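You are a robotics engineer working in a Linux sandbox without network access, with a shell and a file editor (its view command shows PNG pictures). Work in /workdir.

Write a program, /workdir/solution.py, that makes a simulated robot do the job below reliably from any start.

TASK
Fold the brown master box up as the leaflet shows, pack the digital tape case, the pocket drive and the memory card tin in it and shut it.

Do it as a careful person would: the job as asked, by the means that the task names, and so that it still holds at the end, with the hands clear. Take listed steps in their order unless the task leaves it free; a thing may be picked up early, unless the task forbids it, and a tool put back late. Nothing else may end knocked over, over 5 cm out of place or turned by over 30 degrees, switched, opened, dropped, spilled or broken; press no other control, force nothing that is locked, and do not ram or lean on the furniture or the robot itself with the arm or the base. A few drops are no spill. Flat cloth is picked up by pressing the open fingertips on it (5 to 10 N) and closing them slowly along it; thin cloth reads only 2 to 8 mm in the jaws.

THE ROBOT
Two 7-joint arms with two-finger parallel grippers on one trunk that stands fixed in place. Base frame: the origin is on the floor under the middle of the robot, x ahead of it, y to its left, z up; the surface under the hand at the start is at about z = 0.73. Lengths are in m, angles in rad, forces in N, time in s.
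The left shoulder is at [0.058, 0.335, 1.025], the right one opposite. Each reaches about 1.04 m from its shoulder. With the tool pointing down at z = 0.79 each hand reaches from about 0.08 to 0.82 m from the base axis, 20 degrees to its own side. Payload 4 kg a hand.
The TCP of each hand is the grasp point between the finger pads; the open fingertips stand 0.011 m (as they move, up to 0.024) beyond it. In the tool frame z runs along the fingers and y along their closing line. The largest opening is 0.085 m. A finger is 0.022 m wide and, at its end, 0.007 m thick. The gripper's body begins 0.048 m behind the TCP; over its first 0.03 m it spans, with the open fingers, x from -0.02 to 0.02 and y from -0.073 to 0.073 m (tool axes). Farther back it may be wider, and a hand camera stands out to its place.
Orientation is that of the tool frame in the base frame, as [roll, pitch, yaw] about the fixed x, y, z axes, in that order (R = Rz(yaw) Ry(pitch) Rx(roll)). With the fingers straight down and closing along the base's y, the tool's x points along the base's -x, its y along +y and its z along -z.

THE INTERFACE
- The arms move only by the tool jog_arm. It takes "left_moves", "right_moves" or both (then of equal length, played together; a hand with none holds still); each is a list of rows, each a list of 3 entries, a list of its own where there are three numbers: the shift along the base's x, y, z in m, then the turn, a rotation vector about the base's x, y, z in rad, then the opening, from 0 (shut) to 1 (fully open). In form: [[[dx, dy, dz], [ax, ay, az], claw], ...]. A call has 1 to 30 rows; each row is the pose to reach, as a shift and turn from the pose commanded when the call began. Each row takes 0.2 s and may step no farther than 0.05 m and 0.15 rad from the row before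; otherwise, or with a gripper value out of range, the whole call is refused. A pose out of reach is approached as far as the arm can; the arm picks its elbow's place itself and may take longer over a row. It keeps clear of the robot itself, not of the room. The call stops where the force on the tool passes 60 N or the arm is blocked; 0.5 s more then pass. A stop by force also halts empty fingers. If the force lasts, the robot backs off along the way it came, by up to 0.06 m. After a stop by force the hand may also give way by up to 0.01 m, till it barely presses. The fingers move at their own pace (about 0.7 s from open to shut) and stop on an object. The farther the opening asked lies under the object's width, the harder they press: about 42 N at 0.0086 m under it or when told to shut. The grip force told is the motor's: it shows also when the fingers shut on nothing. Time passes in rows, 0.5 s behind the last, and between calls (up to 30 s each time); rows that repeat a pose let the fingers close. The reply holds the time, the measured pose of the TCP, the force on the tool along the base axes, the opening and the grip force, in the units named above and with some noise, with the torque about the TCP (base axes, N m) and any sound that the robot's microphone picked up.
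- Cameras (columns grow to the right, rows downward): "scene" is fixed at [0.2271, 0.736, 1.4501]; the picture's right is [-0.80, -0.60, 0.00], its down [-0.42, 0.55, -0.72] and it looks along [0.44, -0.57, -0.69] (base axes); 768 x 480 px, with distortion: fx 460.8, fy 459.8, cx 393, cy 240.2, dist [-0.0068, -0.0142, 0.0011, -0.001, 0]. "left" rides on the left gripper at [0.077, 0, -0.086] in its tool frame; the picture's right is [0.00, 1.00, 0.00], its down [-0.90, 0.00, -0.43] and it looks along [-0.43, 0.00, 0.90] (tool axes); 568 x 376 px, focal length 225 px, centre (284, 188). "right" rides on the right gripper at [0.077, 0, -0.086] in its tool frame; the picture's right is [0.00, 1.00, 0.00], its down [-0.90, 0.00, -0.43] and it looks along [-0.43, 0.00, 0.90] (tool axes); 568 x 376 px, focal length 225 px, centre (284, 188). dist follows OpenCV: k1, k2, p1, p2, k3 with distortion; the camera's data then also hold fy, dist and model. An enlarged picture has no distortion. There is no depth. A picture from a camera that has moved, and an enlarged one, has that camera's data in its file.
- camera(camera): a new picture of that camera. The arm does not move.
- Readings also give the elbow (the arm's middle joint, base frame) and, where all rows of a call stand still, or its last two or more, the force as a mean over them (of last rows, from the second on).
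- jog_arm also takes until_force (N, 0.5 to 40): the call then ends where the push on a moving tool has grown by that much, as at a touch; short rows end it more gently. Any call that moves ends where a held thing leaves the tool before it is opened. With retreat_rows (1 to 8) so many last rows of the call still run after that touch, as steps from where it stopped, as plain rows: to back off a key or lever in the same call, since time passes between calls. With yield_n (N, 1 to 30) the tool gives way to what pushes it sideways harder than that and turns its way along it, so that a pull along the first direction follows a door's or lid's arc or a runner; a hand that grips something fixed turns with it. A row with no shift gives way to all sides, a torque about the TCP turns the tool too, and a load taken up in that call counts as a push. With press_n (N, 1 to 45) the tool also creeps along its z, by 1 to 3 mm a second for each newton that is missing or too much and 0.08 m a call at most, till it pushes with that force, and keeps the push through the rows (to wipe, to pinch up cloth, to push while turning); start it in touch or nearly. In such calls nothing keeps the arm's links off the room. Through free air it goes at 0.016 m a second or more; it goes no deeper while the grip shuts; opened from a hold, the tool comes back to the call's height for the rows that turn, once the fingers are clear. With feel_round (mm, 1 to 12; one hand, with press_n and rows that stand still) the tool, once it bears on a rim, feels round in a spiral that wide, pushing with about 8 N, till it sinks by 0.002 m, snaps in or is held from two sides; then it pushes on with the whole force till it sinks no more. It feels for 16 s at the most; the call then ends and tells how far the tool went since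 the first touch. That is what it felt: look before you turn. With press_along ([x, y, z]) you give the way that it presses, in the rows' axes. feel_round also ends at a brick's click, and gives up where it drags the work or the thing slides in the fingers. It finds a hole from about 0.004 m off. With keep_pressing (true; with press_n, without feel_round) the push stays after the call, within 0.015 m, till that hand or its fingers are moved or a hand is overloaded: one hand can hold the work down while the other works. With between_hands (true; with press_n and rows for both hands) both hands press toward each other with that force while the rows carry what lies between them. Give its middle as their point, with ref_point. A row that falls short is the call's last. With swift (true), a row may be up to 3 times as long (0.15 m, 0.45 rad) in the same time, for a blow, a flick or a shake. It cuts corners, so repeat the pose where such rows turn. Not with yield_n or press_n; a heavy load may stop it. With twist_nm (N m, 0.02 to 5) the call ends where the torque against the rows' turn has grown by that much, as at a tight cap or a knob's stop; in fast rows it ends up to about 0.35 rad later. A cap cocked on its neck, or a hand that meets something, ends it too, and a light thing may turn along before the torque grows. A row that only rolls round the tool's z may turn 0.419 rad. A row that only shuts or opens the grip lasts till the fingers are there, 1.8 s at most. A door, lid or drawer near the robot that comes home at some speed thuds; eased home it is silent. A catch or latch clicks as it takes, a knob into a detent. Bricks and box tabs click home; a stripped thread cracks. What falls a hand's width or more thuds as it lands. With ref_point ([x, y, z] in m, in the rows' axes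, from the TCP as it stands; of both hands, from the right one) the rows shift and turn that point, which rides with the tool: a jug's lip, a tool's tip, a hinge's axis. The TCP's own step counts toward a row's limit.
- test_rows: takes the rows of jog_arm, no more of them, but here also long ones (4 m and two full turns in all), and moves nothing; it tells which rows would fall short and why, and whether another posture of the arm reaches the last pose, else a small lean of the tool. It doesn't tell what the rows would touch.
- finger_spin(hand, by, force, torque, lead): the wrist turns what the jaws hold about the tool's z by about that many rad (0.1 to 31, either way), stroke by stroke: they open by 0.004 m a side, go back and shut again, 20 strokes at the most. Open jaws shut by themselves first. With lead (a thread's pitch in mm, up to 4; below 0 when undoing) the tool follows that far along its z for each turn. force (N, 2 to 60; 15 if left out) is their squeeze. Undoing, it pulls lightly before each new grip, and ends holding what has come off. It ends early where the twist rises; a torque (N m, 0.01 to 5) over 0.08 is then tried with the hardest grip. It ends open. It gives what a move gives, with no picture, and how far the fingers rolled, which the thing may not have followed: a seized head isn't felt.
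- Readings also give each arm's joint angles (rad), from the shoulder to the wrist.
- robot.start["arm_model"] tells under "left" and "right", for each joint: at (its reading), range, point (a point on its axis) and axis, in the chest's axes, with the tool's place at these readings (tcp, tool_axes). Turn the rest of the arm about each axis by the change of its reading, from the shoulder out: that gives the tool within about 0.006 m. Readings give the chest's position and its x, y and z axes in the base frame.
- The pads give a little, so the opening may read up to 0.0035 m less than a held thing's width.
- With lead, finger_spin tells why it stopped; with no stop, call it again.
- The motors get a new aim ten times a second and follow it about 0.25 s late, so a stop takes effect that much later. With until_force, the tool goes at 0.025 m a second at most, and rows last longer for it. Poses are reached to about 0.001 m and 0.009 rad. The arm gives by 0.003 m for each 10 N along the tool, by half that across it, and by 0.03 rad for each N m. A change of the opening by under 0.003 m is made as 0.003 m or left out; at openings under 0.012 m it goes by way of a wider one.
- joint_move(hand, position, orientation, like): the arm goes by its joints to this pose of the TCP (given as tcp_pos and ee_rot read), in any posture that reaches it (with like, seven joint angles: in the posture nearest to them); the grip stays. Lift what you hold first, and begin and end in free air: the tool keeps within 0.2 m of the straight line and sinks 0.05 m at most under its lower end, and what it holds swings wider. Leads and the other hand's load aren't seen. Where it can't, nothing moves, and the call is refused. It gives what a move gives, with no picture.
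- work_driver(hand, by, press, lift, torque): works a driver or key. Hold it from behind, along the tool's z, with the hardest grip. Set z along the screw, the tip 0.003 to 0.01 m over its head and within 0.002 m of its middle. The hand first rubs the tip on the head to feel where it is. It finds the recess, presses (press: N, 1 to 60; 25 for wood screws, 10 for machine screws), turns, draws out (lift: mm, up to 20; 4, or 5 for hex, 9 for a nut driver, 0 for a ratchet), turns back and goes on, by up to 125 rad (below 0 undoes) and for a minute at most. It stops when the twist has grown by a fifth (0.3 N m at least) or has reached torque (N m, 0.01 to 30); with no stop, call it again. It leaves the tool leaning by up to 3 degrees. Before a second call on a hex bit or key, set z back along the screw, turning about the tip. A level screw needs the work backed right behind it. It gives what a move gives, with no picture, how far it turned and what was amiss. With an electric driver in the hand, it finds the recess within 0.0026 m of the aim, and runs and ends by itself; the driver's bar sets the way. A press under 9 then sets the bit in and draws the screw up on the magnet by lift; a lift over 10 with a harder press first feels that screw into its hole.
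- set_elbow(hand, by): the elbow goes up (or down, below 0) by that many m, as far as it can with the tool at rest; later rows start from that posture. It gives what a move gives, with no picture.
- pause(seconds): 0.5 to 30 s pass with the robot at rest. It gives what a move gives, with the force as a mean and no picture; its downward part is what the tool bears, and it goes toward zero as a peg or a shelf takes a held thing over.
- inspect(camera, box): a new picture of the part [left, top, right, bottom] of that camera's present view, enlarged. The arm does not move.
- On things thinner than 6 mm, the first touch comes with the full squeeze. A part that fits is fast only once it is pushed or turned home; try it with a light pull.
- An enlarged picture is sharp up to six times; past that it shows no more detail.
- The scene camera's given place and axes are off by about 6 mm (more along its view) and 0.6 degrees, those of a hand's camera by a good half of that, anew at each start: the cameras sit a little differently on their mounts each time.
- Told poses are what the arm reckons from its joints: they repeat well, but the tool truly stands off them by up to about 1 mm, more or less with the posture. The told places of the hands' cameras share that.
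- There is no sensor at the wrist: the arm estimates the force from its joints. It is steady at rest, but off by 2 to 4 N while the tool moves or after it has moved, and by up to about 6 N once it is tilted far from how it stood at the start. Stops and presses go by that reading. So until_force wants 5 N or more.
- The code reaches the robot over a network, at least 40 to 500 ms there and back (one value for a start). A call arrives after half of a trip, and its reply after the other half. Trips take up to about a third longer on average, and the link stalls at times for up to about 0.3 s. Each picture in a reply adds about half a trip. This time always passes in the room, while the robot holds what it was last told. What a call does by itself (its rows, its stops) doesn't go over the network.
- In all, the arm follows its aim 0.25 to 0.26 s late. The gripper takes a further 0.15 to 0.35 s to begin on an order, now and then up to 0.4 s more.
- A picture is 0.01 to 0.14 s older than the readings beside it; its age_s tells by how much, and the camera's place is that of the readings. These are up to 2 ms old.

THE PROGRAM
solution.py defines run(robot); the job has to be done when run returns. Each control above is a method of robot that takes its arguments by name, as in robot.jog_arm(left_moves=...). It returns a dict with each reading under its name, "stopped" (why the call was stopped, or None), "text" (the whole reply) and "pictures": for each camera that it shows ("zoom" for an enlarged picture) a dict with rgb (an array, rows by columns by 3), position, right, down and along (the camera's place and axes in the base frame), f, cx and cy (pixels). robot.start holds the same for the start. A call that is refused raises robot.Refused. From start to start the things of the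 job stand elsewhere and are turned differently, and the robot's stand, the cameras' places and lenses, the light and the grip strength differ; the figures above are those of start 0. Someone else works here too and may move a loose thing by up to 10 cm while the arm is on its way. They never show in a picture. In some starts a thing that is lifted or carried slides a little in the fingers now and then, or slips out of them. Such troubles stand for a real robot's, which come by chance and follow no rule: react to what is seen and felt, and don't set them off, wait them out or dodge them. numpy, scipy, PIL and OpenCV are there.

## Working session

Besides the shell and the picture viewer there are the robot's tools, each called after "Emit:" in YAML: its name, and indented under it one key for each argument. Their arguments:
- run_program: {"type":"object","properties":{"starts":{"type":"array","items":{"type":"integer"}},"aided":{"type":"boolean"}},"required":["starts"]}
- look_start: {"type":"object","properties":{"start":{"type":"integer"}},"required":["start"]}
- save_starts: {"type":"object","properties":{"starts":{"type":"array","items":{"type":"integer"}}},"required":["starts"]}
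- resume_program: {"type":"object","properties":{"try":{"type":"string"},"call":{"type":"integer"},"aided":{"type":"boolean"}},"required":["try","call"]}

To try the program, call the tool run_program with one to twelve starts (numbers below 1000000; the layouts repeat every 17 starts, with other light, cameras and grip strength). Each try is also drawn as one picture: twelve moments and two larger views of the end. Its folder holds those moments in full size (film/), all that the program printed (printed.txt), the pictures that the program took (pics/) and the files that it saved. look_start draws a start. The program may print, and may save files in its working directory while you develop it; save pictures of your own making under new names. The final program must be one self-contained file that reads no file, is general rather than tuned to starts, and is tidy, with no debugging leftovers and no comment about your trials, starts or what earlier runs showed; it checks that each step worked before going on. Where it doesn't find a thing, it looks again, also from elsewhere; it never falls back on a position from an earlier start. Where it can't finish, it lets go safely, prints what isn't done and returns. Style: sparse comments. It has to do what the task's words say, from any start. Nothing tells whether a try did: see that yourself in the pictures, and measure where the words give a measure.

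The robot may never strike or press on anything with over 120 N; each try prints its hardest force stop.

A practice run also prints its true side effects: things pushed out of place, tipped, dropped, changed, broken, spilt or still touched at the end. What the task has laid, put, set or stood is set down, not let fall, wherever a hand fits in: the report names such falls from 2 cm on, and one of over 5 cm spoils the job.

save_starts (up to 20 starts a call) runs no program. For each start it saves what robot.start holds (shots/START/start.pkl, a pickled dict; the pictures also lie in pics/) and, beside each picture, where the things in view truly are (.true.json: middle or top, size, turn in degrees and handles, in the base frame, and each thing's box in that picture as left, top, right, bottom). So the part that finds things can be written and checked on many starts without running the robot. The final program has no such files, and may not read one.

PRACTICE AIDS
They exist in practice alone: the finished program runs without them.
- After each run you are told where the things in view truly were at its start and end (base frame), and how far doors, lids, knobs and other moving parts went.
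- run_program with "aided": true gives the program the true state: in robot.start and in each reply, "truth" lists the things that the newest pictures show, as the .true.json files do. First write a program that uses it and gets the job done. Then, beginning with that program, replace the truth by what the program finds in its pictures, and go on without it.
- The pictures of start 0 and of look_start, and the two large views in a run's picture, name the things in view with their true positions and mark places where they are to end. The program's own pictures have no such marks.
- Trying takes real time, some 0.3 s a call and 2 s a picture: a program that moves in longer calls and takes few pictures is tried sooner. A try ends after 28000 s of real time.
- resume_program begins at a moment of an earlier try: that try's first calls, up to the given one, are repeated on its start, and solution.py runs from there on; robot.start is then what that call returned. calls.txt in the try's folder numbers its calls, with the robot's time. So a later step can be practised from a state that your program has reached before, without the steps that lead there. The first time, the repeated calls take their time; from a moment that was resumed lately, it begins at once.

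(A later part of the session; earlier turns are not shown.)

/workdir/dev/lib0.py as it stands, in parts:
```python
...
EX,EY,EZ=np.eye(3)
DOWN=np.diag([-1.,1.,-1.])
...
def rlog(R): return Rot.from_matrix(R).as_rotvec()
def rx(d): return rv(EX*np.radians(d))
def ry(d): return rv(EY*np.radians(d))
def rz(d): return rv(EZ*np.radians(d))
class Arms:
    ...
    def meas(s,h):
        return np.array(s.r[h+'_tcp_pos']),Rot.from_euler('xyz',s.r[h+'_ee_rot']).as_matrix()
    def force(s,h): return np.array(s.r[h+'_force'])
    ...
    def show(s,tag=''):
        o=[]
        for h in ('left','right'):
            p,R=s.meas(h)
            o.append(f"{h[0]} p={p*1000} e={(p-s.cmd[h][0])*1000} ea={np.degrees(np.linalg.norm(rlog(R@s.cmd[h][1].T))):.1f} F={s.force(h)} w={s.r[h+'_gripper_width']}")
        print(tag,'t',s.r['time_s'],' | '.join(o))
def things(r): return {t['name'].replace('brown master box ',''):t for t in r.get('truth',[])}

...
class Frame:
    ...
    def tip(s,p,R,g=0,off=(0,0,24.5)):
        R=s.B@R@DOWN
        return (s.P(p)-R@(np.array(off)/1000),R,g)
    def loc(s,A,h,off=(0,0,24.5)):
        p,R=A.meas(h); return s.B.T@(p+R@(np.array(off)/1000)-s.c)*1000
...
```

View /workdir/v/r.png

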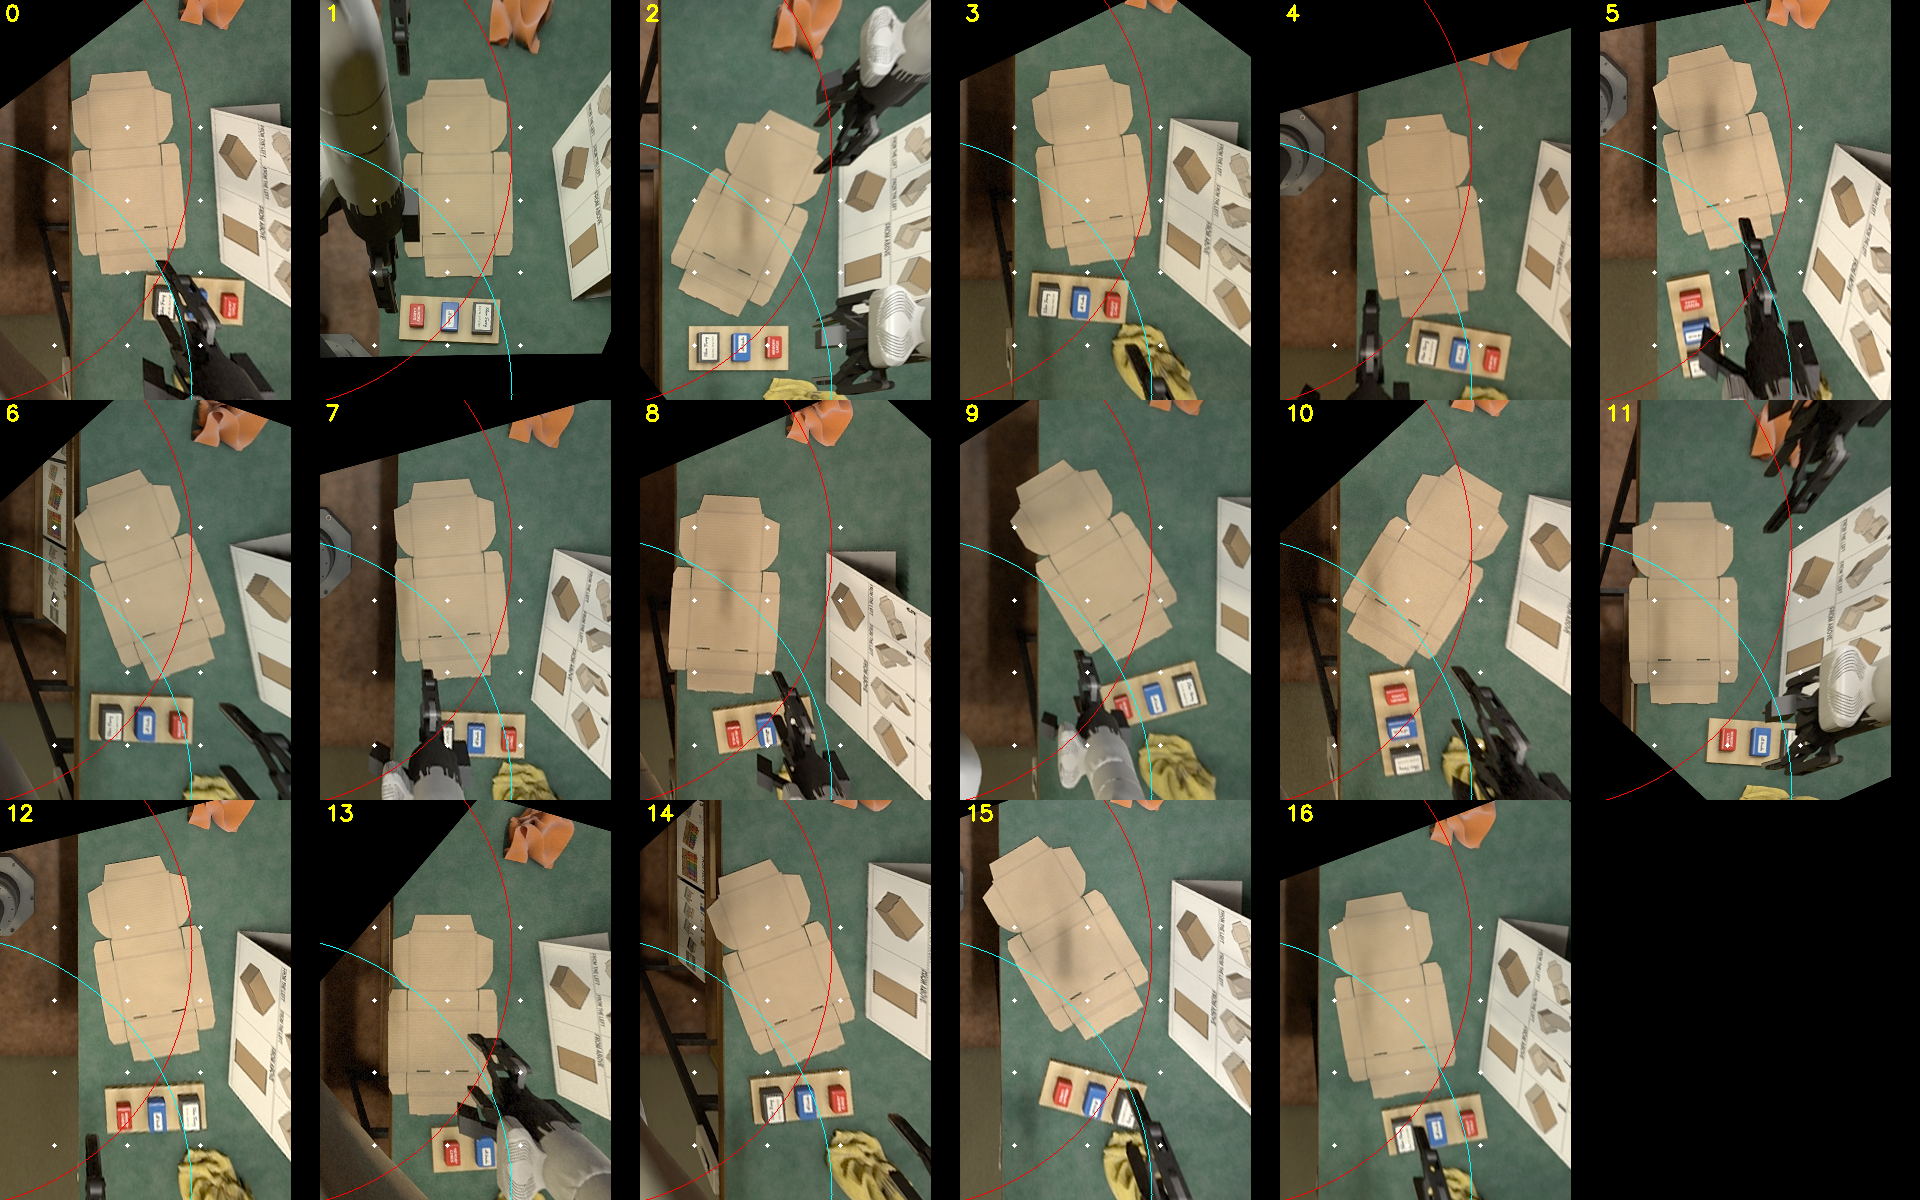

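```bash
cd /workdir; cat >> dev/lib0.py <<'E'
def tipz(w): return 24.2-(56.87-np.sqrt(57.15**2-(w/2-5.7)**2))
PIV={'left side':(-96.5,0),'right side':(96.5,0),'back wall':(0,86.5),'front wall':(0,-86.5)}
def tframe(T,old=None):
    b=T['brown master box']; c=np.array(b['centre'][:2]); yaw=b['yaw']
    ks=[k for k in PIV if k in T]
    if len(ks)>=2:
        P=np.array([T[k]['pivot'][:2] for k in ks]+[c]); Q=np.array([PIV[k] for k in ks]+[(0,0)])/1000
        p=P-P.mean(0); q=Q-Q.mean(0); yaw=np.degrees(np.arctan2((q[:,0]*p[:,1]-q[:,1]*p[:,0]).sum(),(p*q).sum()))
        c=P.mean(0)-rz(yaw)[:2,:2]@Q.mean(0)
    return Frame(c,yaw)
def angles(robot,cam='scene',tag='',cams=None):
    T={}
    for cam in cams or [cam]: T.update(things(robot.camera(camera=cam)))
    b=T.get('brown master box',{})
    print(tag,b.get('centre'),b.get('yaw'),b.get('tilt'),' '.join(''.join(w[0] for w in k.split()).upper()+'=%.0f'%v['now'] for k,v in sorted(T.items()) if 'now' in v and abs(v['now'])>0.9))
    return T
SH={'left':np.array([0.058,0.335,1.025]),'right':np.array([0.058,-0.335,1.025])}
class Job:
    def __init__(s,robot):
        s.robot=robot; s.A=Arms(robot); s.look(['scene','left','right'],'start')
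    def look(s,cams,tag=''):
        s.T=angles(s.robot,tag=tag,cams=cams)
        if 'brown master box' in s.T: s.F=tframe(s.T)
    def at(s,p,R,w=0,side=0,dx=0): return s.F.tip(p,R,w/85,(dx,side*w/2,tipz(w)))
    def go(s,h,*w,**kw):
        ok=s.A.go(**{h:list(w)},**kw); s.sound(); return ok
    def sound(s):
        for k,v in s.A.r.items():
            if 'sound' in k or 'hear' in k: print('  SOUND',k,v)
    def wait(s,t): s.A.r=s.robot.pause(seconds=t); s.sound()
    def spin(s,h,R,via):
        p,R0,g=s.A.cmd[h]
        s.go(h,*[(p,s.F.B@rz(a)@DOWN,g) for a in via],(p,s.F.B@R@DOWN,g))
    def hold(s,h,xy,R,n=30):
        s.go(h,s.at([*xy,110],R),s.at([*xy,10],R),hold=1)
        d=SH[h]-s.F.P([*xy,0]); d[2]=0; d=0.25*d/np.linalg.norm(d)-EZ; d/=np.linalg.norm(d)
        s.go(h,(None,None,0),hold=6,press_n=n,press_along=d.tolist(),keep_pressing=True); s.hp=s.A.meas(h)
        print('hold',h,s.A.force(h))
    def unhold(s,h,up=0.1):
        p,R=s.A.meas(h); s.A.cmd[h][:2]=p,R
        s.go(h,(p+EZ*0.02,R,0),hold=1); s.A.show('unhold'); s.A.cmd[h][:2]=s.A.meas(h)
        s.go(h,(p+EZ*up,R,0))
    def side(s,sg,Y=45,top=135):
        R=ry(8*sg)@rz(270); fin=sg; h='left'
        at=lambda x,z: s.at([sg*x,Y,z],R,85,fin)
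        s.go(h,at(160,90)); s.look([h]); s.go(h,at(160,8),hold=1)
        s.go(h,at(160,-5),until_force=5); z0=s.F.loc(s.A,h,(0,fin*42.5,tipz(85)))[2]+0.2
        s.go(h,at(152,z0),at(138,z0),step=0.005,hold=1); print('hook',z0,s.A.force(h))
        w=[]
        for a in list(range(3,46,3))+list(range(50,top+1,5)):
            r=np.radians(a); k=np.interp(a,[30,60],[11,0]); L=np.interp(a,[45,90],[52.5,44])
            if a<=90: x=96.5+52.5*np.cos(r)+1.5*np.sin(r)*(a>45)-k; z=z0+L*np.sin(r)
            else: x=96.5+44*np.cos(r)+1.5*np.sin(r); z=1.5+44*np.sin(r)-1.5*np.cos(r)
            w.append(at(x,z))
        s.go(h,*w); s.wait(7); s.look([h],'bent')
        s.go(h,at(85,50),at(115,50),at(115,90))
    def ear(s,sx,sy,w1=22):
        R=rz(270); h='left'; z=25
        at=lambda x,y,z,w=46: s.at([sx*x,sy*y,z],R,w)
        s.go(h,at(160,113,90),hold=1); s.look([h]); s.go(h,at(160,113,z))
        s.go(h,at(87.5,113,z),at(87.5,62.5,z),step=0.01)
        s.go(h,at(87.5,62.5,z,w1),hold=2); s.wait(6); s.look([h],'bent')
        s.go(h,at(87.5,62.5,z),hold=1); s.go(h,at(87.5,113,z),at(87.5,113,90),step=0.02)
E
cat > dev/e6.py <<'E'
def run(robot):
    J=Job(robot); A=J.A
    J.go('left',J.at([-100,120,200],np.eye(3),85))
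    J.spin('left',rz(270),[90,180])
    J.hold('right',(0,-50),rx(25))
    J.side(-1); J.side(1)
    J.ear(1,1); J.ear(-1,1)
    J.unhold('right'); J.hold('right',(0,-175),rx(35),15)
    J.ear(-1,-1); J.ear(1,-1)
    J.unhold('right')
    J.go('left',J.at([0,100,180],rz(270),85))
    J.look(['left','scene'],'end'); J.wait(0.5)
E
cat dev/lib0.py dev/e6.py > solution.py
```

```text
(no output)
```

Emit:
run_program:
  starts: [1]
  aided: true

```text
start 1: the program ran to its end; ended at 158 s after 74 calls; force stops 0; side effects: none; picture: runs/017_start1/film.png
truly, at the start (base frame, m): brown master box middle [0.62, 0.192, 0.731], turned 1.0 degrees; digital tape case middle [0.686, -0.133, 0.747], turned -92.0 degrees; brown master box inside top [0.62, 0.193, 0.733], turned 1.0 degrees; pocket drive middle [0.598, -0.129, 0.747], turned -92.0 degrees; memory card tin middle [0.51, -0.125, 0.747], turned -92.0 degrees; brown master box left side middle [0.497, 0.189, 0.731], turned to 0.0 degrees (shut 90.0, open 0.0); brown master box left back ear middle [0.495, 0.302, 0.731], turned to 0.0 degrees (shut 90.0, open 0.0); brown master box left front ear middle [0.499, 0.077, 0.731], turned to -0.0 degrees (shut 90.0, open 0.0); brown master box back wall middle [0.618, 0.305, 0.731], turned to -0.0 degrees (shut 90.0, open 0.0); brown master box front wall middle [0.622, 0.078, 0.731], turned to -0.0 degrees (shut 90.0, open 0.0); masters board middle [0.598, -0.129, 0.734], turned -92.0 degrees; brown master box wall top middle [0.623, 0.049, 0.731], turned to -0.0 degrees (shut 90.0, open 0.0); brown master box left lid wing middle [0.504, 0.414, 0.731], turned to 0.0 degrees (shut 90.0, open 0.0); brown master box inner wall middle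 [0.623, 0.019, 0.731], turned to -0.0 degrees (shut 90.0, open 0.0); brown master box right side middle [0.743, 0.194, 0.731], turned to 0.0 degrees (shut 90.0, open 0.0); brown master box lid middle [0.616, 0.413, 0.731], turned to 0.0 degrees (shut 90.0, open 0.0)
truly, at the end (base frame, m): brown master box middle [0.617, 0.188, 0.732], turned 1.0 degrees; digital tape case middle [0.686, -0.133, 0.747], turned -92.0 degrees; brown master box inside top [0.617, 0.19, 0.733], turned 1.0 degrees; pocket drive middle [0.598, -0.129, 0.747], turned -92.0 degrees; memory card tin middle [0.51, -0.125, 0.747], turned -92.0 degrees; brown master box inner wall middle [0.62, 0.016, 0.732], turned to 0.0 degrees (shut 90.0, open 0.0); brown master box wall top middle [0.619, 0.045, 0.732], turned to -0.0 degrees (shut 90.0, open 0.0); brown master box front wall middle [0.619, 0.075, 0.732], turned to -0.0 degrees (shut 90.0, open 0.0); masters board middle [0.598, -0.129, 0.734], turned -92.0 degrees; brown master box right front ear middle [0.742, 0.078, 0.734], turned to 0.0 degrees (shut 90.0, open 0.0); brown master box back wall middle [0.615, 0.302, 0.731], turned to 0.0 degrees (shut 90.0, open 0.0); brown master box left front ear middle [0.496, 0.074, 0.732], turned to 0.1 degrees (shut 90.0, open 0.0); brown master box right back ear middle [0.738, 0.303, 0.734], turned to 0.0 degrees (shut 90.0, open 0.0); brown master box lid middle [0.613, 0.41, 0.731], turned to 0.0 degrees (shut 90.0, open 0.0); brown master box left back ear middle [0.492, 0.299, 0.732], turned to 0.0 degrees (shut 90.0, open 0.0); brown master box right side middle [0.74, 0.191, 0.734], turned to 4.6 degrees (shut 90.0, open 0.0)
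truly, parts that move: brown master box left side turns from 90 (shut) to 0 (open) degrees: 0 at the start, 0 to 0.1 on the way, 0.1 at the end; brown master box left back ear turns from 90 (shut) to 0 (open) degrees: 0 at the start, 0 to 0 on the way, 0 at the end; brown master box left front ear turns from 90 (shut) to 0 (open) degrees: -0 at the start, -0 to 0.1 on the way, 0.1 at the end; brown master box back wall turns from 90 (shut) to 0 (open) degrees: -0 at the start, -0 to -0 on the way, 0 at the end; brown master box front wall turns from 90 (shut) to 0 (open) degrees: -0 at the start, -0 to -0 on the way, -0 at the end; brown master box wall top turns from 90 (shut) to 0 (open) degrees: -0 at the start, -0 to -0 on the way, -0 at the end; brown master box left lid wing turns from 90 (shut) to 0 (open) degrees: 0 at the start, 0 to 0 on the way, 0 at the end; brown master box inner wall turns from 90 (shut) to 0 (open) degrees: -0 at the start, -0 to -0 on the way, 0 at the end
start [0.62, 0.192, 0.731] 1.0 0 
hold right [-5.  -4.7 29.8]
 [0.62, 0.192, 0.731] 1.0 0 
hook 0.42022374459940154 [-10.4   1.3   6.1]
bent [0.624, 0.192, 0.731] 0.0 0 
STOPPED  ['left hand out of reach, approached as far as the arm can: row 5 (row 5: joint 4 at its end (1 is at the shoulder); short by 0.004 m and 0.0 rad)']
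 [0.624, 0.192, 0.731] 0.0 0 
hook 0.5987820570867661 [12.6  1.   0.4]
bent [0.621, 0.192, 0.731] 1.0 0 RS=5
 [0.621, 0.192, 0.731] 1.0 0 RS=5
bent [0.621, 0.192, 0.731] 1.0 0 RS=5
 [0.621, 0.192, 0.731] 1.0 0 RS=5
bent [0.621, 0.192, 0.731] 1.0 0 RS=5
unhold t 106.2 l p=[530.9 303.1 840.6] e=[-0.  -0.1 -1.2] ea=0.0 F=[ 0.3 -0.8  0.4] w=0.0464 | r p=[618.4 127.8 755.3] e=[ -2.7  -2.4 -19.4] ea=1.0 F=[2.  1.6 7.5] w=0.0
hold right [-2.7 -3.5 16.1]
 [0.618, 0.189, 0.732] 1.0 0 RS=5
bent [0.618, 0.189, 0.732] 1.0 0 RS=5
STOPPED  ['left hand out of reach, approached as far as the arm can: row 6 (row 6: joint 4 at its end (1 is at the shoulder); short by 0.04 m and 0.0 rad)']
 [0.618, 0.189, 0.732] 1.0 0 RS=5
STOPPED  ['left hand out of reach, approached as far as the arm can: row 1 (row 1: joint 4 at its end (1 is at the shoulder); short by 0.029 m and 0.0 rad)']
bent [0.618, 0.189, 0.732] 1.0 0 RS=5
unhold t 152.9 l p=[707.3  78.4 841.6] e=[ 0.   0.5 -0.2] ea=0.2 F=[ 0.  -0.2  0.5] w=0.0464 | r p=[619.7   0.9 762.1] e=[ -3.1  -0.9 -11.5] ea=0.7 F=[-0.5 -1.4 -1.4] w=0.0
end [0.617, 0.188, 0.732] 1.0 0 RS=5
```

```bash
cd /workdir; head -16 runs/017_start1/calls.txt | tr '\n' ';'; cat >> dev/lib0.py <<'E'
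def zoom_at(robot,A,h,P,half=30):
    p,R=A.meas(h); d=R.T@(P-p)-np.array([0.077,0,-0.086])
    z=d@[-0.4313,0,0.9022]; u=284+225.2*d[1]/z; v=188+225.2*(d@[-0.9022,0,-0.4313])/z
    return robot.inspect(camera=h,box=[int(u-half*1.5),int(v-half),int(u+half*1.5),int(v+half)])
E
cat > dev/e7.py <<'E'
def run(robot):
    J=Job(robot); A=J.A; s=J
    J.go('left',J.at([-100,120,200],np.eye(3),85))
    J.spin('left',rz(270),[90,180])
    J.hold('right',(0,-50),rx(25))
    sg=-1; Y=45
    R=ry(8*sg)@rz(270); fin=sg; h='left'; O=(0,fin*42.5,tipz(85))
    at=lambda x,z: s.at([sg*x,Y,z],R,85,fin)
    s.go(h,at(160,90)); s.look([h]); s.go(h,at(160,8),hold=1)
    s.go(h,at(160,-5),until_force=5); z0=s.F.loc(s.A,h,O)[2]+0.2
    def rep(t):
        p,Rm=A.meas(h); print(t,s.F.loc(A,h,O),A.force(h),A.force('right'),np.degrees(rlog(Rm@A.cmd[h][1].T)),A.r['left_gripper_width'])
        zoom_at(robot,A,h,s.F.P([-149,Y,3]))
    s.go(h,at(152,z0),hold=2); rep('near')
    s.go(h,at(145,z0),step=0.005,hold=2); rep('145')
    s.go(h,at(138,z0),step=0.005,hold=2); rep('138')
    for dz in (2,4,6):
        s.go(h,at(138,z0+dz),hold=2); rep(dz)
    s.look([h])
E
cat dev/lib0.py dev/e7.py > solution.py; cat > dev/mont.py <<'E'
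import sys,glob
from PIL import Image
import numpy as np
run=sorted(glob.glob('runs/*'))[-1] if sys.argv[1]=='-' else glob.glob(f'runs/{sys.argv[1]}*')[0]
fs=sorted(glob.glob(f'{run}/{sys.argv[2]}'))
if len(sys.argv)>4: fs=eval('fs'+sys.argv[4]) if sys.argv[4].count(':') else [fs[i] for i in eval(sys.argv[4])]
n=int(sys.argv[3]); ims=[Image.open(f).convert('RGB') for f in fs]
W=min(1700//n,ims[0].size[0]); H=int(W*ims[0].size[1]/ims[0].size[0])
m=Image.new('RGB',(W*n,H*((len(ims)+n-1)//n)))
for j,im in enumerate(ims): m.paste(Image.fromarray((255*(np.array(im.resize((W,H),Image.LANCZOS))/255.)**0.75).astype(np.uint8)),((j%n)*W,(j//n)*H))
m.save('v/r.png'); print([f.split('/')[-1] for f in fs])
E
```

```text
1 0.2 s camera;2 0.5 s camera;3 0.8 s camera;4 2.4 s jog_arm;5 7.3 s jog_arm;6 11.1 s jog_arm;7 14.6 s jog_arm;8 16.7 s jog_arm;9 18.8 s jog_arm;10 19.0 s camera;11 20.4 s jog_arm;12 21.9 s jog_arm;13 23.8 s jog_arm;14 30.6 s jog_arm;15 31.9 s jog_arm;16 39.6 s pause;
```

Emit:
run_program:
  starts: [1]
  aided: true

```text
start 1: the program ran to its end; ended at 34 s after 25 calls; force stops 0; side effects: masterbox is still touched; masterbox left side is still touched; picture: runs/018_start1/film.png
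truly, at the start (base frame, m): brown master box middle [0.62, 0.192, 0.731], turned 1.0 degrees; digital tape case middle [0.686, -0.133, 0.747], turned -92.0 degrees; brown master box inside top [0.62, 0.193, 0.733], turned 1.0 degrees; pocket drive middle [0.598, -0.129, 0.747], turned -92.0 degrees; memory card tin middle [0.51, -0.125, 0.747], turned -92.0 degrees; brown master box left side middle [0.497, 0.189, 0.731], turned to 0.0 degrees (shut 90.0, open 0.0); brown master box left back ear middle [0.495, 0.302, 0.731], turned to 0.0 degrees (shut 90.0, open 0.0); brown master box left front ear middle [0.499, 0.077, 0.731], turned to -0.0 degrees (shut 90.0, open 0.0); brown master box back wall middle [0.618, 0.305, 0.731], turned to -0.0 degrees (shut 90.0, open 0.0); brown master box front wall middle [0.622, 0.078, 0.731], turned to -0.0 degrees (shut 90.0, open 0.0); masters board middle [0.598, -0.129, 0.734], turned -92.0 degrees; brown master box wall top middle [0.623, 0.049, 0.731], turned to -0.0 degrees (shut 90.0, open 0.0); brown master box left lid wing middle [0.504, 0.414, 0.731], turned to 0.0 degrees (shut 90.0, open 0.0); brown master box inner wall middle [0.623, 0.019, 0.731], turned to -0.0 degrees (shut 90.0, open 0.0); brown master box right side middle [0.743, 0.194, 0.731], turned to 0.0 degrees (shut 90.0, open 0.0); brown master box lid middle [0.616, 0.413, 0.731], turned to 0.0 degrees (shut 90.0, open 0.0)
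truly, at the end (base frame, m): brown master box middle [0.624, 0.192, 0.731], turned 0.0 degrees; digital tape case middle [0.686, -0.133, 0.747], turned -92.0 degrees; brown master box inside top [0.624, 0.193, 0.733], turned 0.0 degrees; pocket drive middle [0.598, -0.129, 0.747], turned -92.0 degrees; memory card tin middle [0.51, -0.125, 0.747], turned -92.0 degrees; brown master box left side middle [0.501, 0.191, 0.733], turned to 3.4 degrees (shut 90.0, open 0.0); brown master box front wall middle [0.624, 0.078, 0.732], turned to 0.0 degrees (shut 90.0, open 0.0); brown master box left back ear middle [0.501, 0.304, 0.733], turned to 0.0 degrees (shut 90.0, open 0.0); brown master box wall top middle [0.624, 0.048, 0.732], turned to -0.0 degrees (shut 90.0, open 0.0); brown master box inner wall middle [0.624, 0.019, 0.732], turned to -0.0 degrees (shut 90.0, open 0.0); brown master box back wall middle [0.624, 0.305, 0.732], turned to 0.0 degrees (shut 90.0, open 0.0); brown master box left front ear middle [0.501, 0.079, 0.733], turned to 0.0 degrees (shut 90.0, open 0.0); brown master box right front ear middle [0.747, 0.079, 0.732], turned to 0.0 degrees (shut 90.0, open 0.0); brown master box right side middle [0.747, 0.192, 0.732], turned to 0.0 degrees (shut 90.0, open 0.0); brown master box left lid wing middle [0.511, 0.416, 0.732], turned to 0.0 degrees (shut 90.0, open 0.0); brown master box lid middle [0.624, 0.413, 0.732], turned to -0.0 degrees (shut 90.0, open 0.0)
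truly, parts that move: brown master box left side turns from 90 (shut) to 0 (open) degrees: 0 at the start, 0 to 3.4 on the way, 3.4 at the end; brown master box left back ear turns from 90 (shut) to 0 (open) degrees: 0 at the start, 0 to 0 on the way, 0 at the end; brown master box left front ear turns from 90 (shut) to 0 (open) degrees: -0 at the start, -0 to -0 on the way, 0 at the end; brown master box back wall turns from 90 (shut) to 0 (open) degrees: -0 at the start, -0 to -0 on the way, 0 at the end; brown master box front wall turns from 90 (shut) to 0 (open) degrees: -0 at the start, -0 to -0 on the way, 0 at the end; brown master box wall top turns from 90 (shut) to 0 (open) degrees: -0 at the start, -0 to -0 on the way, -0 at the end; brown master box left lid wing turns from 90 (shut) to 0 (open) degrees: 0 at the start, 0 to 0 on the way, 0 at the end; brown master box inner wall turns from 90 (shut) to 0 (open) degrees: -0 at the start, -0 to -0 on the way, -0 at the end
start [0.62, 0.192, 0.731] 1.0 0 
hold right [-4.2 -3.3 30.3]
 [0.62, 0.192, 0.731] 1.0 0 
near [-152.6   44.8    0.2] [-0.3  0.4  3. ] [-4.4 -3.8 31.9] [ 0.2 -0.1  0.2] 0.0852
145 [-149.2   44.4    0.2] [-6.6 -1.1  3.6] [-4.4 -3.7 31.5] [0.1 0.4 0.2] 0.0855
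138 [-145.8   45.8    0.1] [-11.3   2.2   5.6] [-2.9 -3.1 31. ] [ 0.3  1.1 -0.1] 0.0855
2 [-145.7   45.9    0.2] [-10.3   2.2   2.5] [-3.  -3.2 31. ] [ 0.3  0.9 -0.1] 0.0855
4 [-144.7   46.4    1.5] [-8.7  1.8  0.8] [-2.4 -3.4 31. ] [ 0.3  0.6 -0.1] 0.0855
6 [-144.5   46.4    3.4] [-7.9  1.7  0.5] [-2.2 -3.3 30.9] [ 0.3  0.6 -0.1] 0.0855
 [0.624, 0.192, 0.731] 0.0 0 LS=3
```

```bash
cd /workdir; python3 dev/mont.py - 'pics/*zoom.png' 3
```

```text
['017_zoom.png', '020_zoom.png', '022_zoom.png', '024_zoom.png', '027_zoom.png', '029_zoom.png']
```

View /workdir/v/r.png

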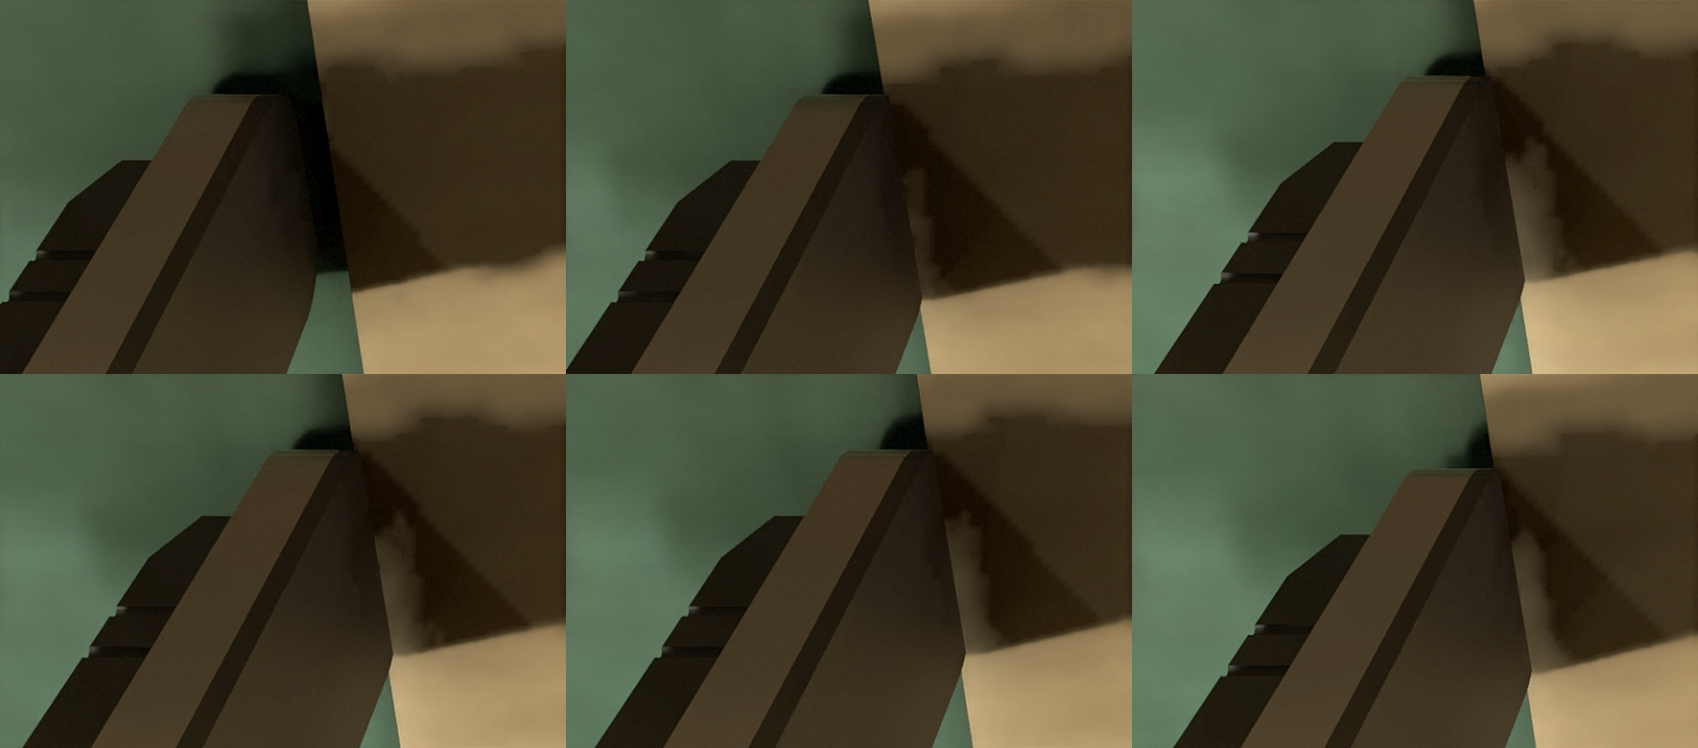

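```bash
cd /workdir && ls && cat dev/lib0.py && ls dev runs
```

```text
dev
pics
runs
shots
solution.py
start0
v
import numpy as np, cv2, time, json
from scipy.spatial.transform import Rotation as Rot
np.set_printoptions(precision=1, suppress=True, linewidth=160)
EX,EY,EZ=np.eye(3)
DOWN=np.diag([-1.,1.,-1.])
def rv(v): return Rot.from_rotvec(v).as_matrix()
def rlog(R): return Rot.from_matrix(R).as_rotvec()
def rx(d): return rv(EX*np.radians(d))
def ry(d): return rv(EY*np.radians(d))
def rz(d): return rv(EZ*np.radians(d))
class Arms:
    def __init__(s,robot):
        s.robot=robot; s.r=robot.start; s.cmd={}
        for h in ('left','right'):
            p,R=s.meas(h); s.cmd[h]=[p,R,float(np.clip(s.r[h+'_gripper_width']/0.085,0,1))]
    def meas(s,h):
        return np.array(s.r[h+'_tcp_pos']),Rot.from_euler('xyz',s.r[h+'_ee_rot']).as_matrix()
    def force(s,h): return np.array(s.r[h+'_force'])
    def go(s,left=None,right=None,step=0.045,astep=0.14,hold=0,**kw):
        paths={h:w for h,w in (('left',left),('right',right)) if w}
        n=max(len(w) for w in paths.values())
        rows={h:[] for h in paths}; cur={h:list(s.cmd[h]) for h in paths}
        for i in range(n):
            tg={}
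            for h,w in paths.items():
                t=w[min(i,len(w)-1)]
                tg[h]=[np.array(t[0],float) if t[0] is not None else cur[h][0], t[1] if t[1] is not None else cur[h][1], t[2] if len(t)>2 and t[2] is not None else cur[h][2]]
            k=max(1,*[int(np.ceil(max(np.linalg.norm(tg[h][0]-cur[h][0])/step,np.linalg.norm(rlog(tg[h][1]@cur[h][1].T))/astep)-1e-6)) for h in paths])
            for h in paths:
                w=rlog(tg[h][1]@cur[h][1].T)
                for j in range(1,k+1):
                    f=j/k
                    rows[h].append([cur[h][0]+(tg[h][0]-cur[h][0])*f, rv(w*f)@cur[h][1], cur[h][2]+(tg[h][2]-cur[h][2])*f])
                cur[h]=tg[h]
        for h in paths: rows[h]+=[rows[h][-1]]*hold
        N=len(next(iter(rows.values()))); i=0
        while i<N:
            m=min(30,N-i)
            for h in paths:
                for j in range(m):
                    if np.linalg.norm(rlog(rows[h][i+j][1]@s.cmd[h][1].T))>2.8: m=j; break
            a={h+'_moves':[[(p-s.cmd[h][0]).tolist(),rlog(R@s.cmd[h][1].T).tolist(),float(np.clip(g,0,1))] for p,R,g in rows[h][i:i+m]] for h in paths}
            s.r=s.robot.jog_arm(**a,**kw)
            for h in paths: s.cmd[h]=list(rows[h][i+m-1])
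            short=[k+': '+str(v) for k,v in s.r.items() if 'reach' in k or 'short' in k]
            if s.r['stopped'] or short:
                if short or 'as was asked' not in s.r['stopped']: print('STOPPED',(s.r['stopped'] or '')[:200],short)
                for h in paths: s.cmd[h][:2]=s.meas(h)
                return False
            i+=m
        return True
    def show(s,tag=''):
        o=[]
        for h in ('left','right'):
            p,R=s.meas(h)
            o.append(f"{h[0]} p={p*1000} e={(p-s.cmd[h][0])*1000} ea={np.degrees(np.linalg.norm(rlog(R@s.cmd[h][1].T))):.1f} F={s.force(h)} w={s.r[h+'_gripper_width']}")
        print(tag,'t',s.r['time_s'],' | '.join(o))
def things(r): return {t['name'].replace('brown master box ',''):t for t in r.get('truth',[])}

def angles(robot,cam='scene',tag=''):
    r=robot.camera(camera=cam); T=things(r)
    b=T.get('brown master box',{})
    print(tag,'box',b.get('centre'),b.get('yaw'),b.get('tilt'),{k:v['now'] for k,v in T.items() if 'now' in v and abs(v['now'])>0.9})
    return T
TIP=0.0245
class Frame:
    def __init__(s,c,yaw): s.c=np.array([c[0],c[1],0.73]); s.B=rz(yaw); s.yaw=yaw
    def P(s,p): return s.c+s.B@(np.array(p,float)/1000)
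    def tip(s,p,R,g=0,off=(0,0,24.5)):
        R=s.B@R@DOWN
        return (s.P(p)-R@(np.array(off)/1000),R,g)
    def loc(s,A,h,off=(0,0,24.5)):
        p,R=A.meas(h); return s.B.T@(p+R@(np.array(off)/1000)-s.c)*1000
def tframe(T):
    b=T['brown master box']; return Frame(b['centre'],b['yaw'])
def tipz(w): return 24.2-(56.87-np.sqrt(57.15**2-(w/2-5.7)**2))
PIV={'left side':(-96.5,0),'right side':(96.5,0),'back wall':(0,86.5),'front wall':(0,-86.5)}
def tframe(T,old=None):
    b=T['brown master box']; c=np.array(b['centre'][:2]); yaw=b['yaw']
    ks=[k for k in PIV if k in T]
    if len(ks)>=2:
        P=np.array([T[k]['pivot'][:2] for k in ks]+[c]); Q=np.array([PIV[k] for k in ks]+[(0,0)])/1000
        p=P-P.mean(0); q=Q-Q.mean(0); yaw=np.degrees(np.arctan2((q[:,0]*p[:,1]-q[:,1]*p[:,0]).sum(),(p*q).sum()))
        c=P.mean(0)-rz(yaw)[:2,:2]@Q.mean(0)
    return Frame(c,yaw)
def angles(robot,cam='scene',tag='',cams=None):
    T={}
    for cam in cams or [cam]: T.update(things(robot.camera(camera=cam)))
    b=T.get('brown master box',{})
    print(tag,b.get('centre'),b.get('yaw'),b.get('tilt'),' '.join(''.join(w[0] for w in k.split()).upper()+'=%.0f'%v['now'] for k,v in sorted(T.items()) if 'now' in v and abs(v['now'])>0.9))
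    return T
SH={'left':np.array([0.058,0.335,1.025]),'right':np.array([0.058,-0.335,1.025])}
class Job:
    def __init__(s,robot):
        s.robot=robot; s.A=Arms(robot); s.look(['scene','left','right'],'start')
    def look(s,cams,tag=''):
        s.T=angles(s.robot,tag=tag,cams=cams)
        if 'brown master box' in s.T: s.F=tframe(s.T)
    def at(s,p,R,w=0,side=0,dx=0): return s.F.tip(p,R,w/85,(dx,side*w/2,tipz(w)))
    def go(s,h,*w,**kw):
        ok=s.A.go(**{h:list(w)},**kw); s.sound(); return ok
    def sound(s):
        for k,v in s.A.r.items():
            if 'sound' in k or 'hear' in k: print('  SOUND',k,v)
    def wait(s,t): s.A.r=s.robot.pause(seconds=t); s.sound()
    def spin(s,h,R,via):
        p,R0,g=s.A.cmd[h]
        s.go(h,*[(p,s.F.B@rz(a)@DOWN,g) for a in via],(p,s.F.B@R@DOWN,g))
    def hold(s,h,xy,R,n=30):
        s.go(h,s.at([*xy,110],R),s.at([*xy,10],R),hold=1)
        d=SH[h]-s.F.P([*xy,0]); d[2]=0; d=0.25*d/np.linalg.norm(d)-EZ; d/=np.linalg.norm(d)
        s.go(h,(None,None,0),hold=6,press_n=n,press_along=d.tolist(),keep_pressing=True); s.hp=s.A.meas(h)
        print('hold',h,s.A.force(h))
    def unhold(s,h,up=0.1):
        p,R=s.A.meas(h); s.A.cmd[h][:2]=p,R
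        s.go(h,(p+EZ*0.02,R,0),hold=1); s.A.show('unhold'); s.A.cmd[h][:2]=s.A.meas(h)
        s.go(h,(p+EZ*up,R,0))
    def side(s,sg,Y=45,top=135):
        R=ry(8*sg)@rz(270); fin=sg; h='left'
        at=lambda x,z: s.at([sg*x,Y,z],R,85,fin)
        s.go(h,at(160,90)); s.look([h]); s.go(h,at(160,8),hold=1)
        s.go(h,at(160,-5),until_force=5); z0=s.F.loc(s.A,h,(0,fin*42.5,tipz(85)))[2]+0.2
        s.go(h,at(152,z0),at(138,z0),step=0.005,hold=1); print('hook',z0,s.A.force(h))
        w=[]
        for a in list(range(3,46,3))+list(range(50,top+1,5)):
            r=np.radians(a); k=np.interp(a,[30,60],[11,0]); L=np.interp(a,[45,90],[52.5,44])
            if a<=90: x=96.5+52.5*np.cos(r)+1.5*np.sin(r)*(a>45)-k; z=z0+L*np.sin(r)
            else: x=96.5+44*np.cos(r)+1.5*np.sin(r); z=1.5+44*np.sin(r)-1.5*np.cos(r)
            w.append(at(x,z))
        s.go(h,*w); s.wait(7); s.look([h],'bent')
        s.go(h,at(85,50),at(115,50),at(115,90))
    def ear(s,sx,sy,w1=22):
        R=rz(270); h='left'; z=25
        at=lambda x,y,z,w=46: s.at([sx*x,sy*y,z],R,w)
        s.go(h,at(160,113,90),hold=1); s.look([h]); s.go(h,at(160,113,z))
        s.go(h,at(87.5,113,z),at(87.5,62.5,z),step=0.01)
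        s.go(h,at(87.5,62.5,z,w1),hold=2); s.wait(6); s.look([h],'bent')
        s.go(h,at(87.5,62.5,z),hold=1); s.go(h,at(87.5,113,z),at(87.5,113,90),step=0.02)
def zoom_at(robot,A,h,P,half=30):
    p,R=A.meas(h); d=R.T@(P-p)-np.array([0.077,0,-0.086])
    z=d@[-0.4313,0,0.9022]; u=284+225.2*d[1]/z; v=188+225.2*(d@[-0.9022,0,-0.4313])/z
    return robot.inspect(camera=h,box=[int(u-half*1.5),int(v-half),int(u+half*1.5),int(v+half)])
dev:
e1.py
e2.py
e3.py
e4.py
e5.py
e6.py
e7.py
lib0.py
mont.py
util.py

runs:
002_start10
003_start1
004_start1
005_start1
006_start1
007_start1
008_start1
009_start1
010_start1
011_start1
012_start1
013_start1
014_start1
015_start1
016_start1
017_start1
018_start1
```

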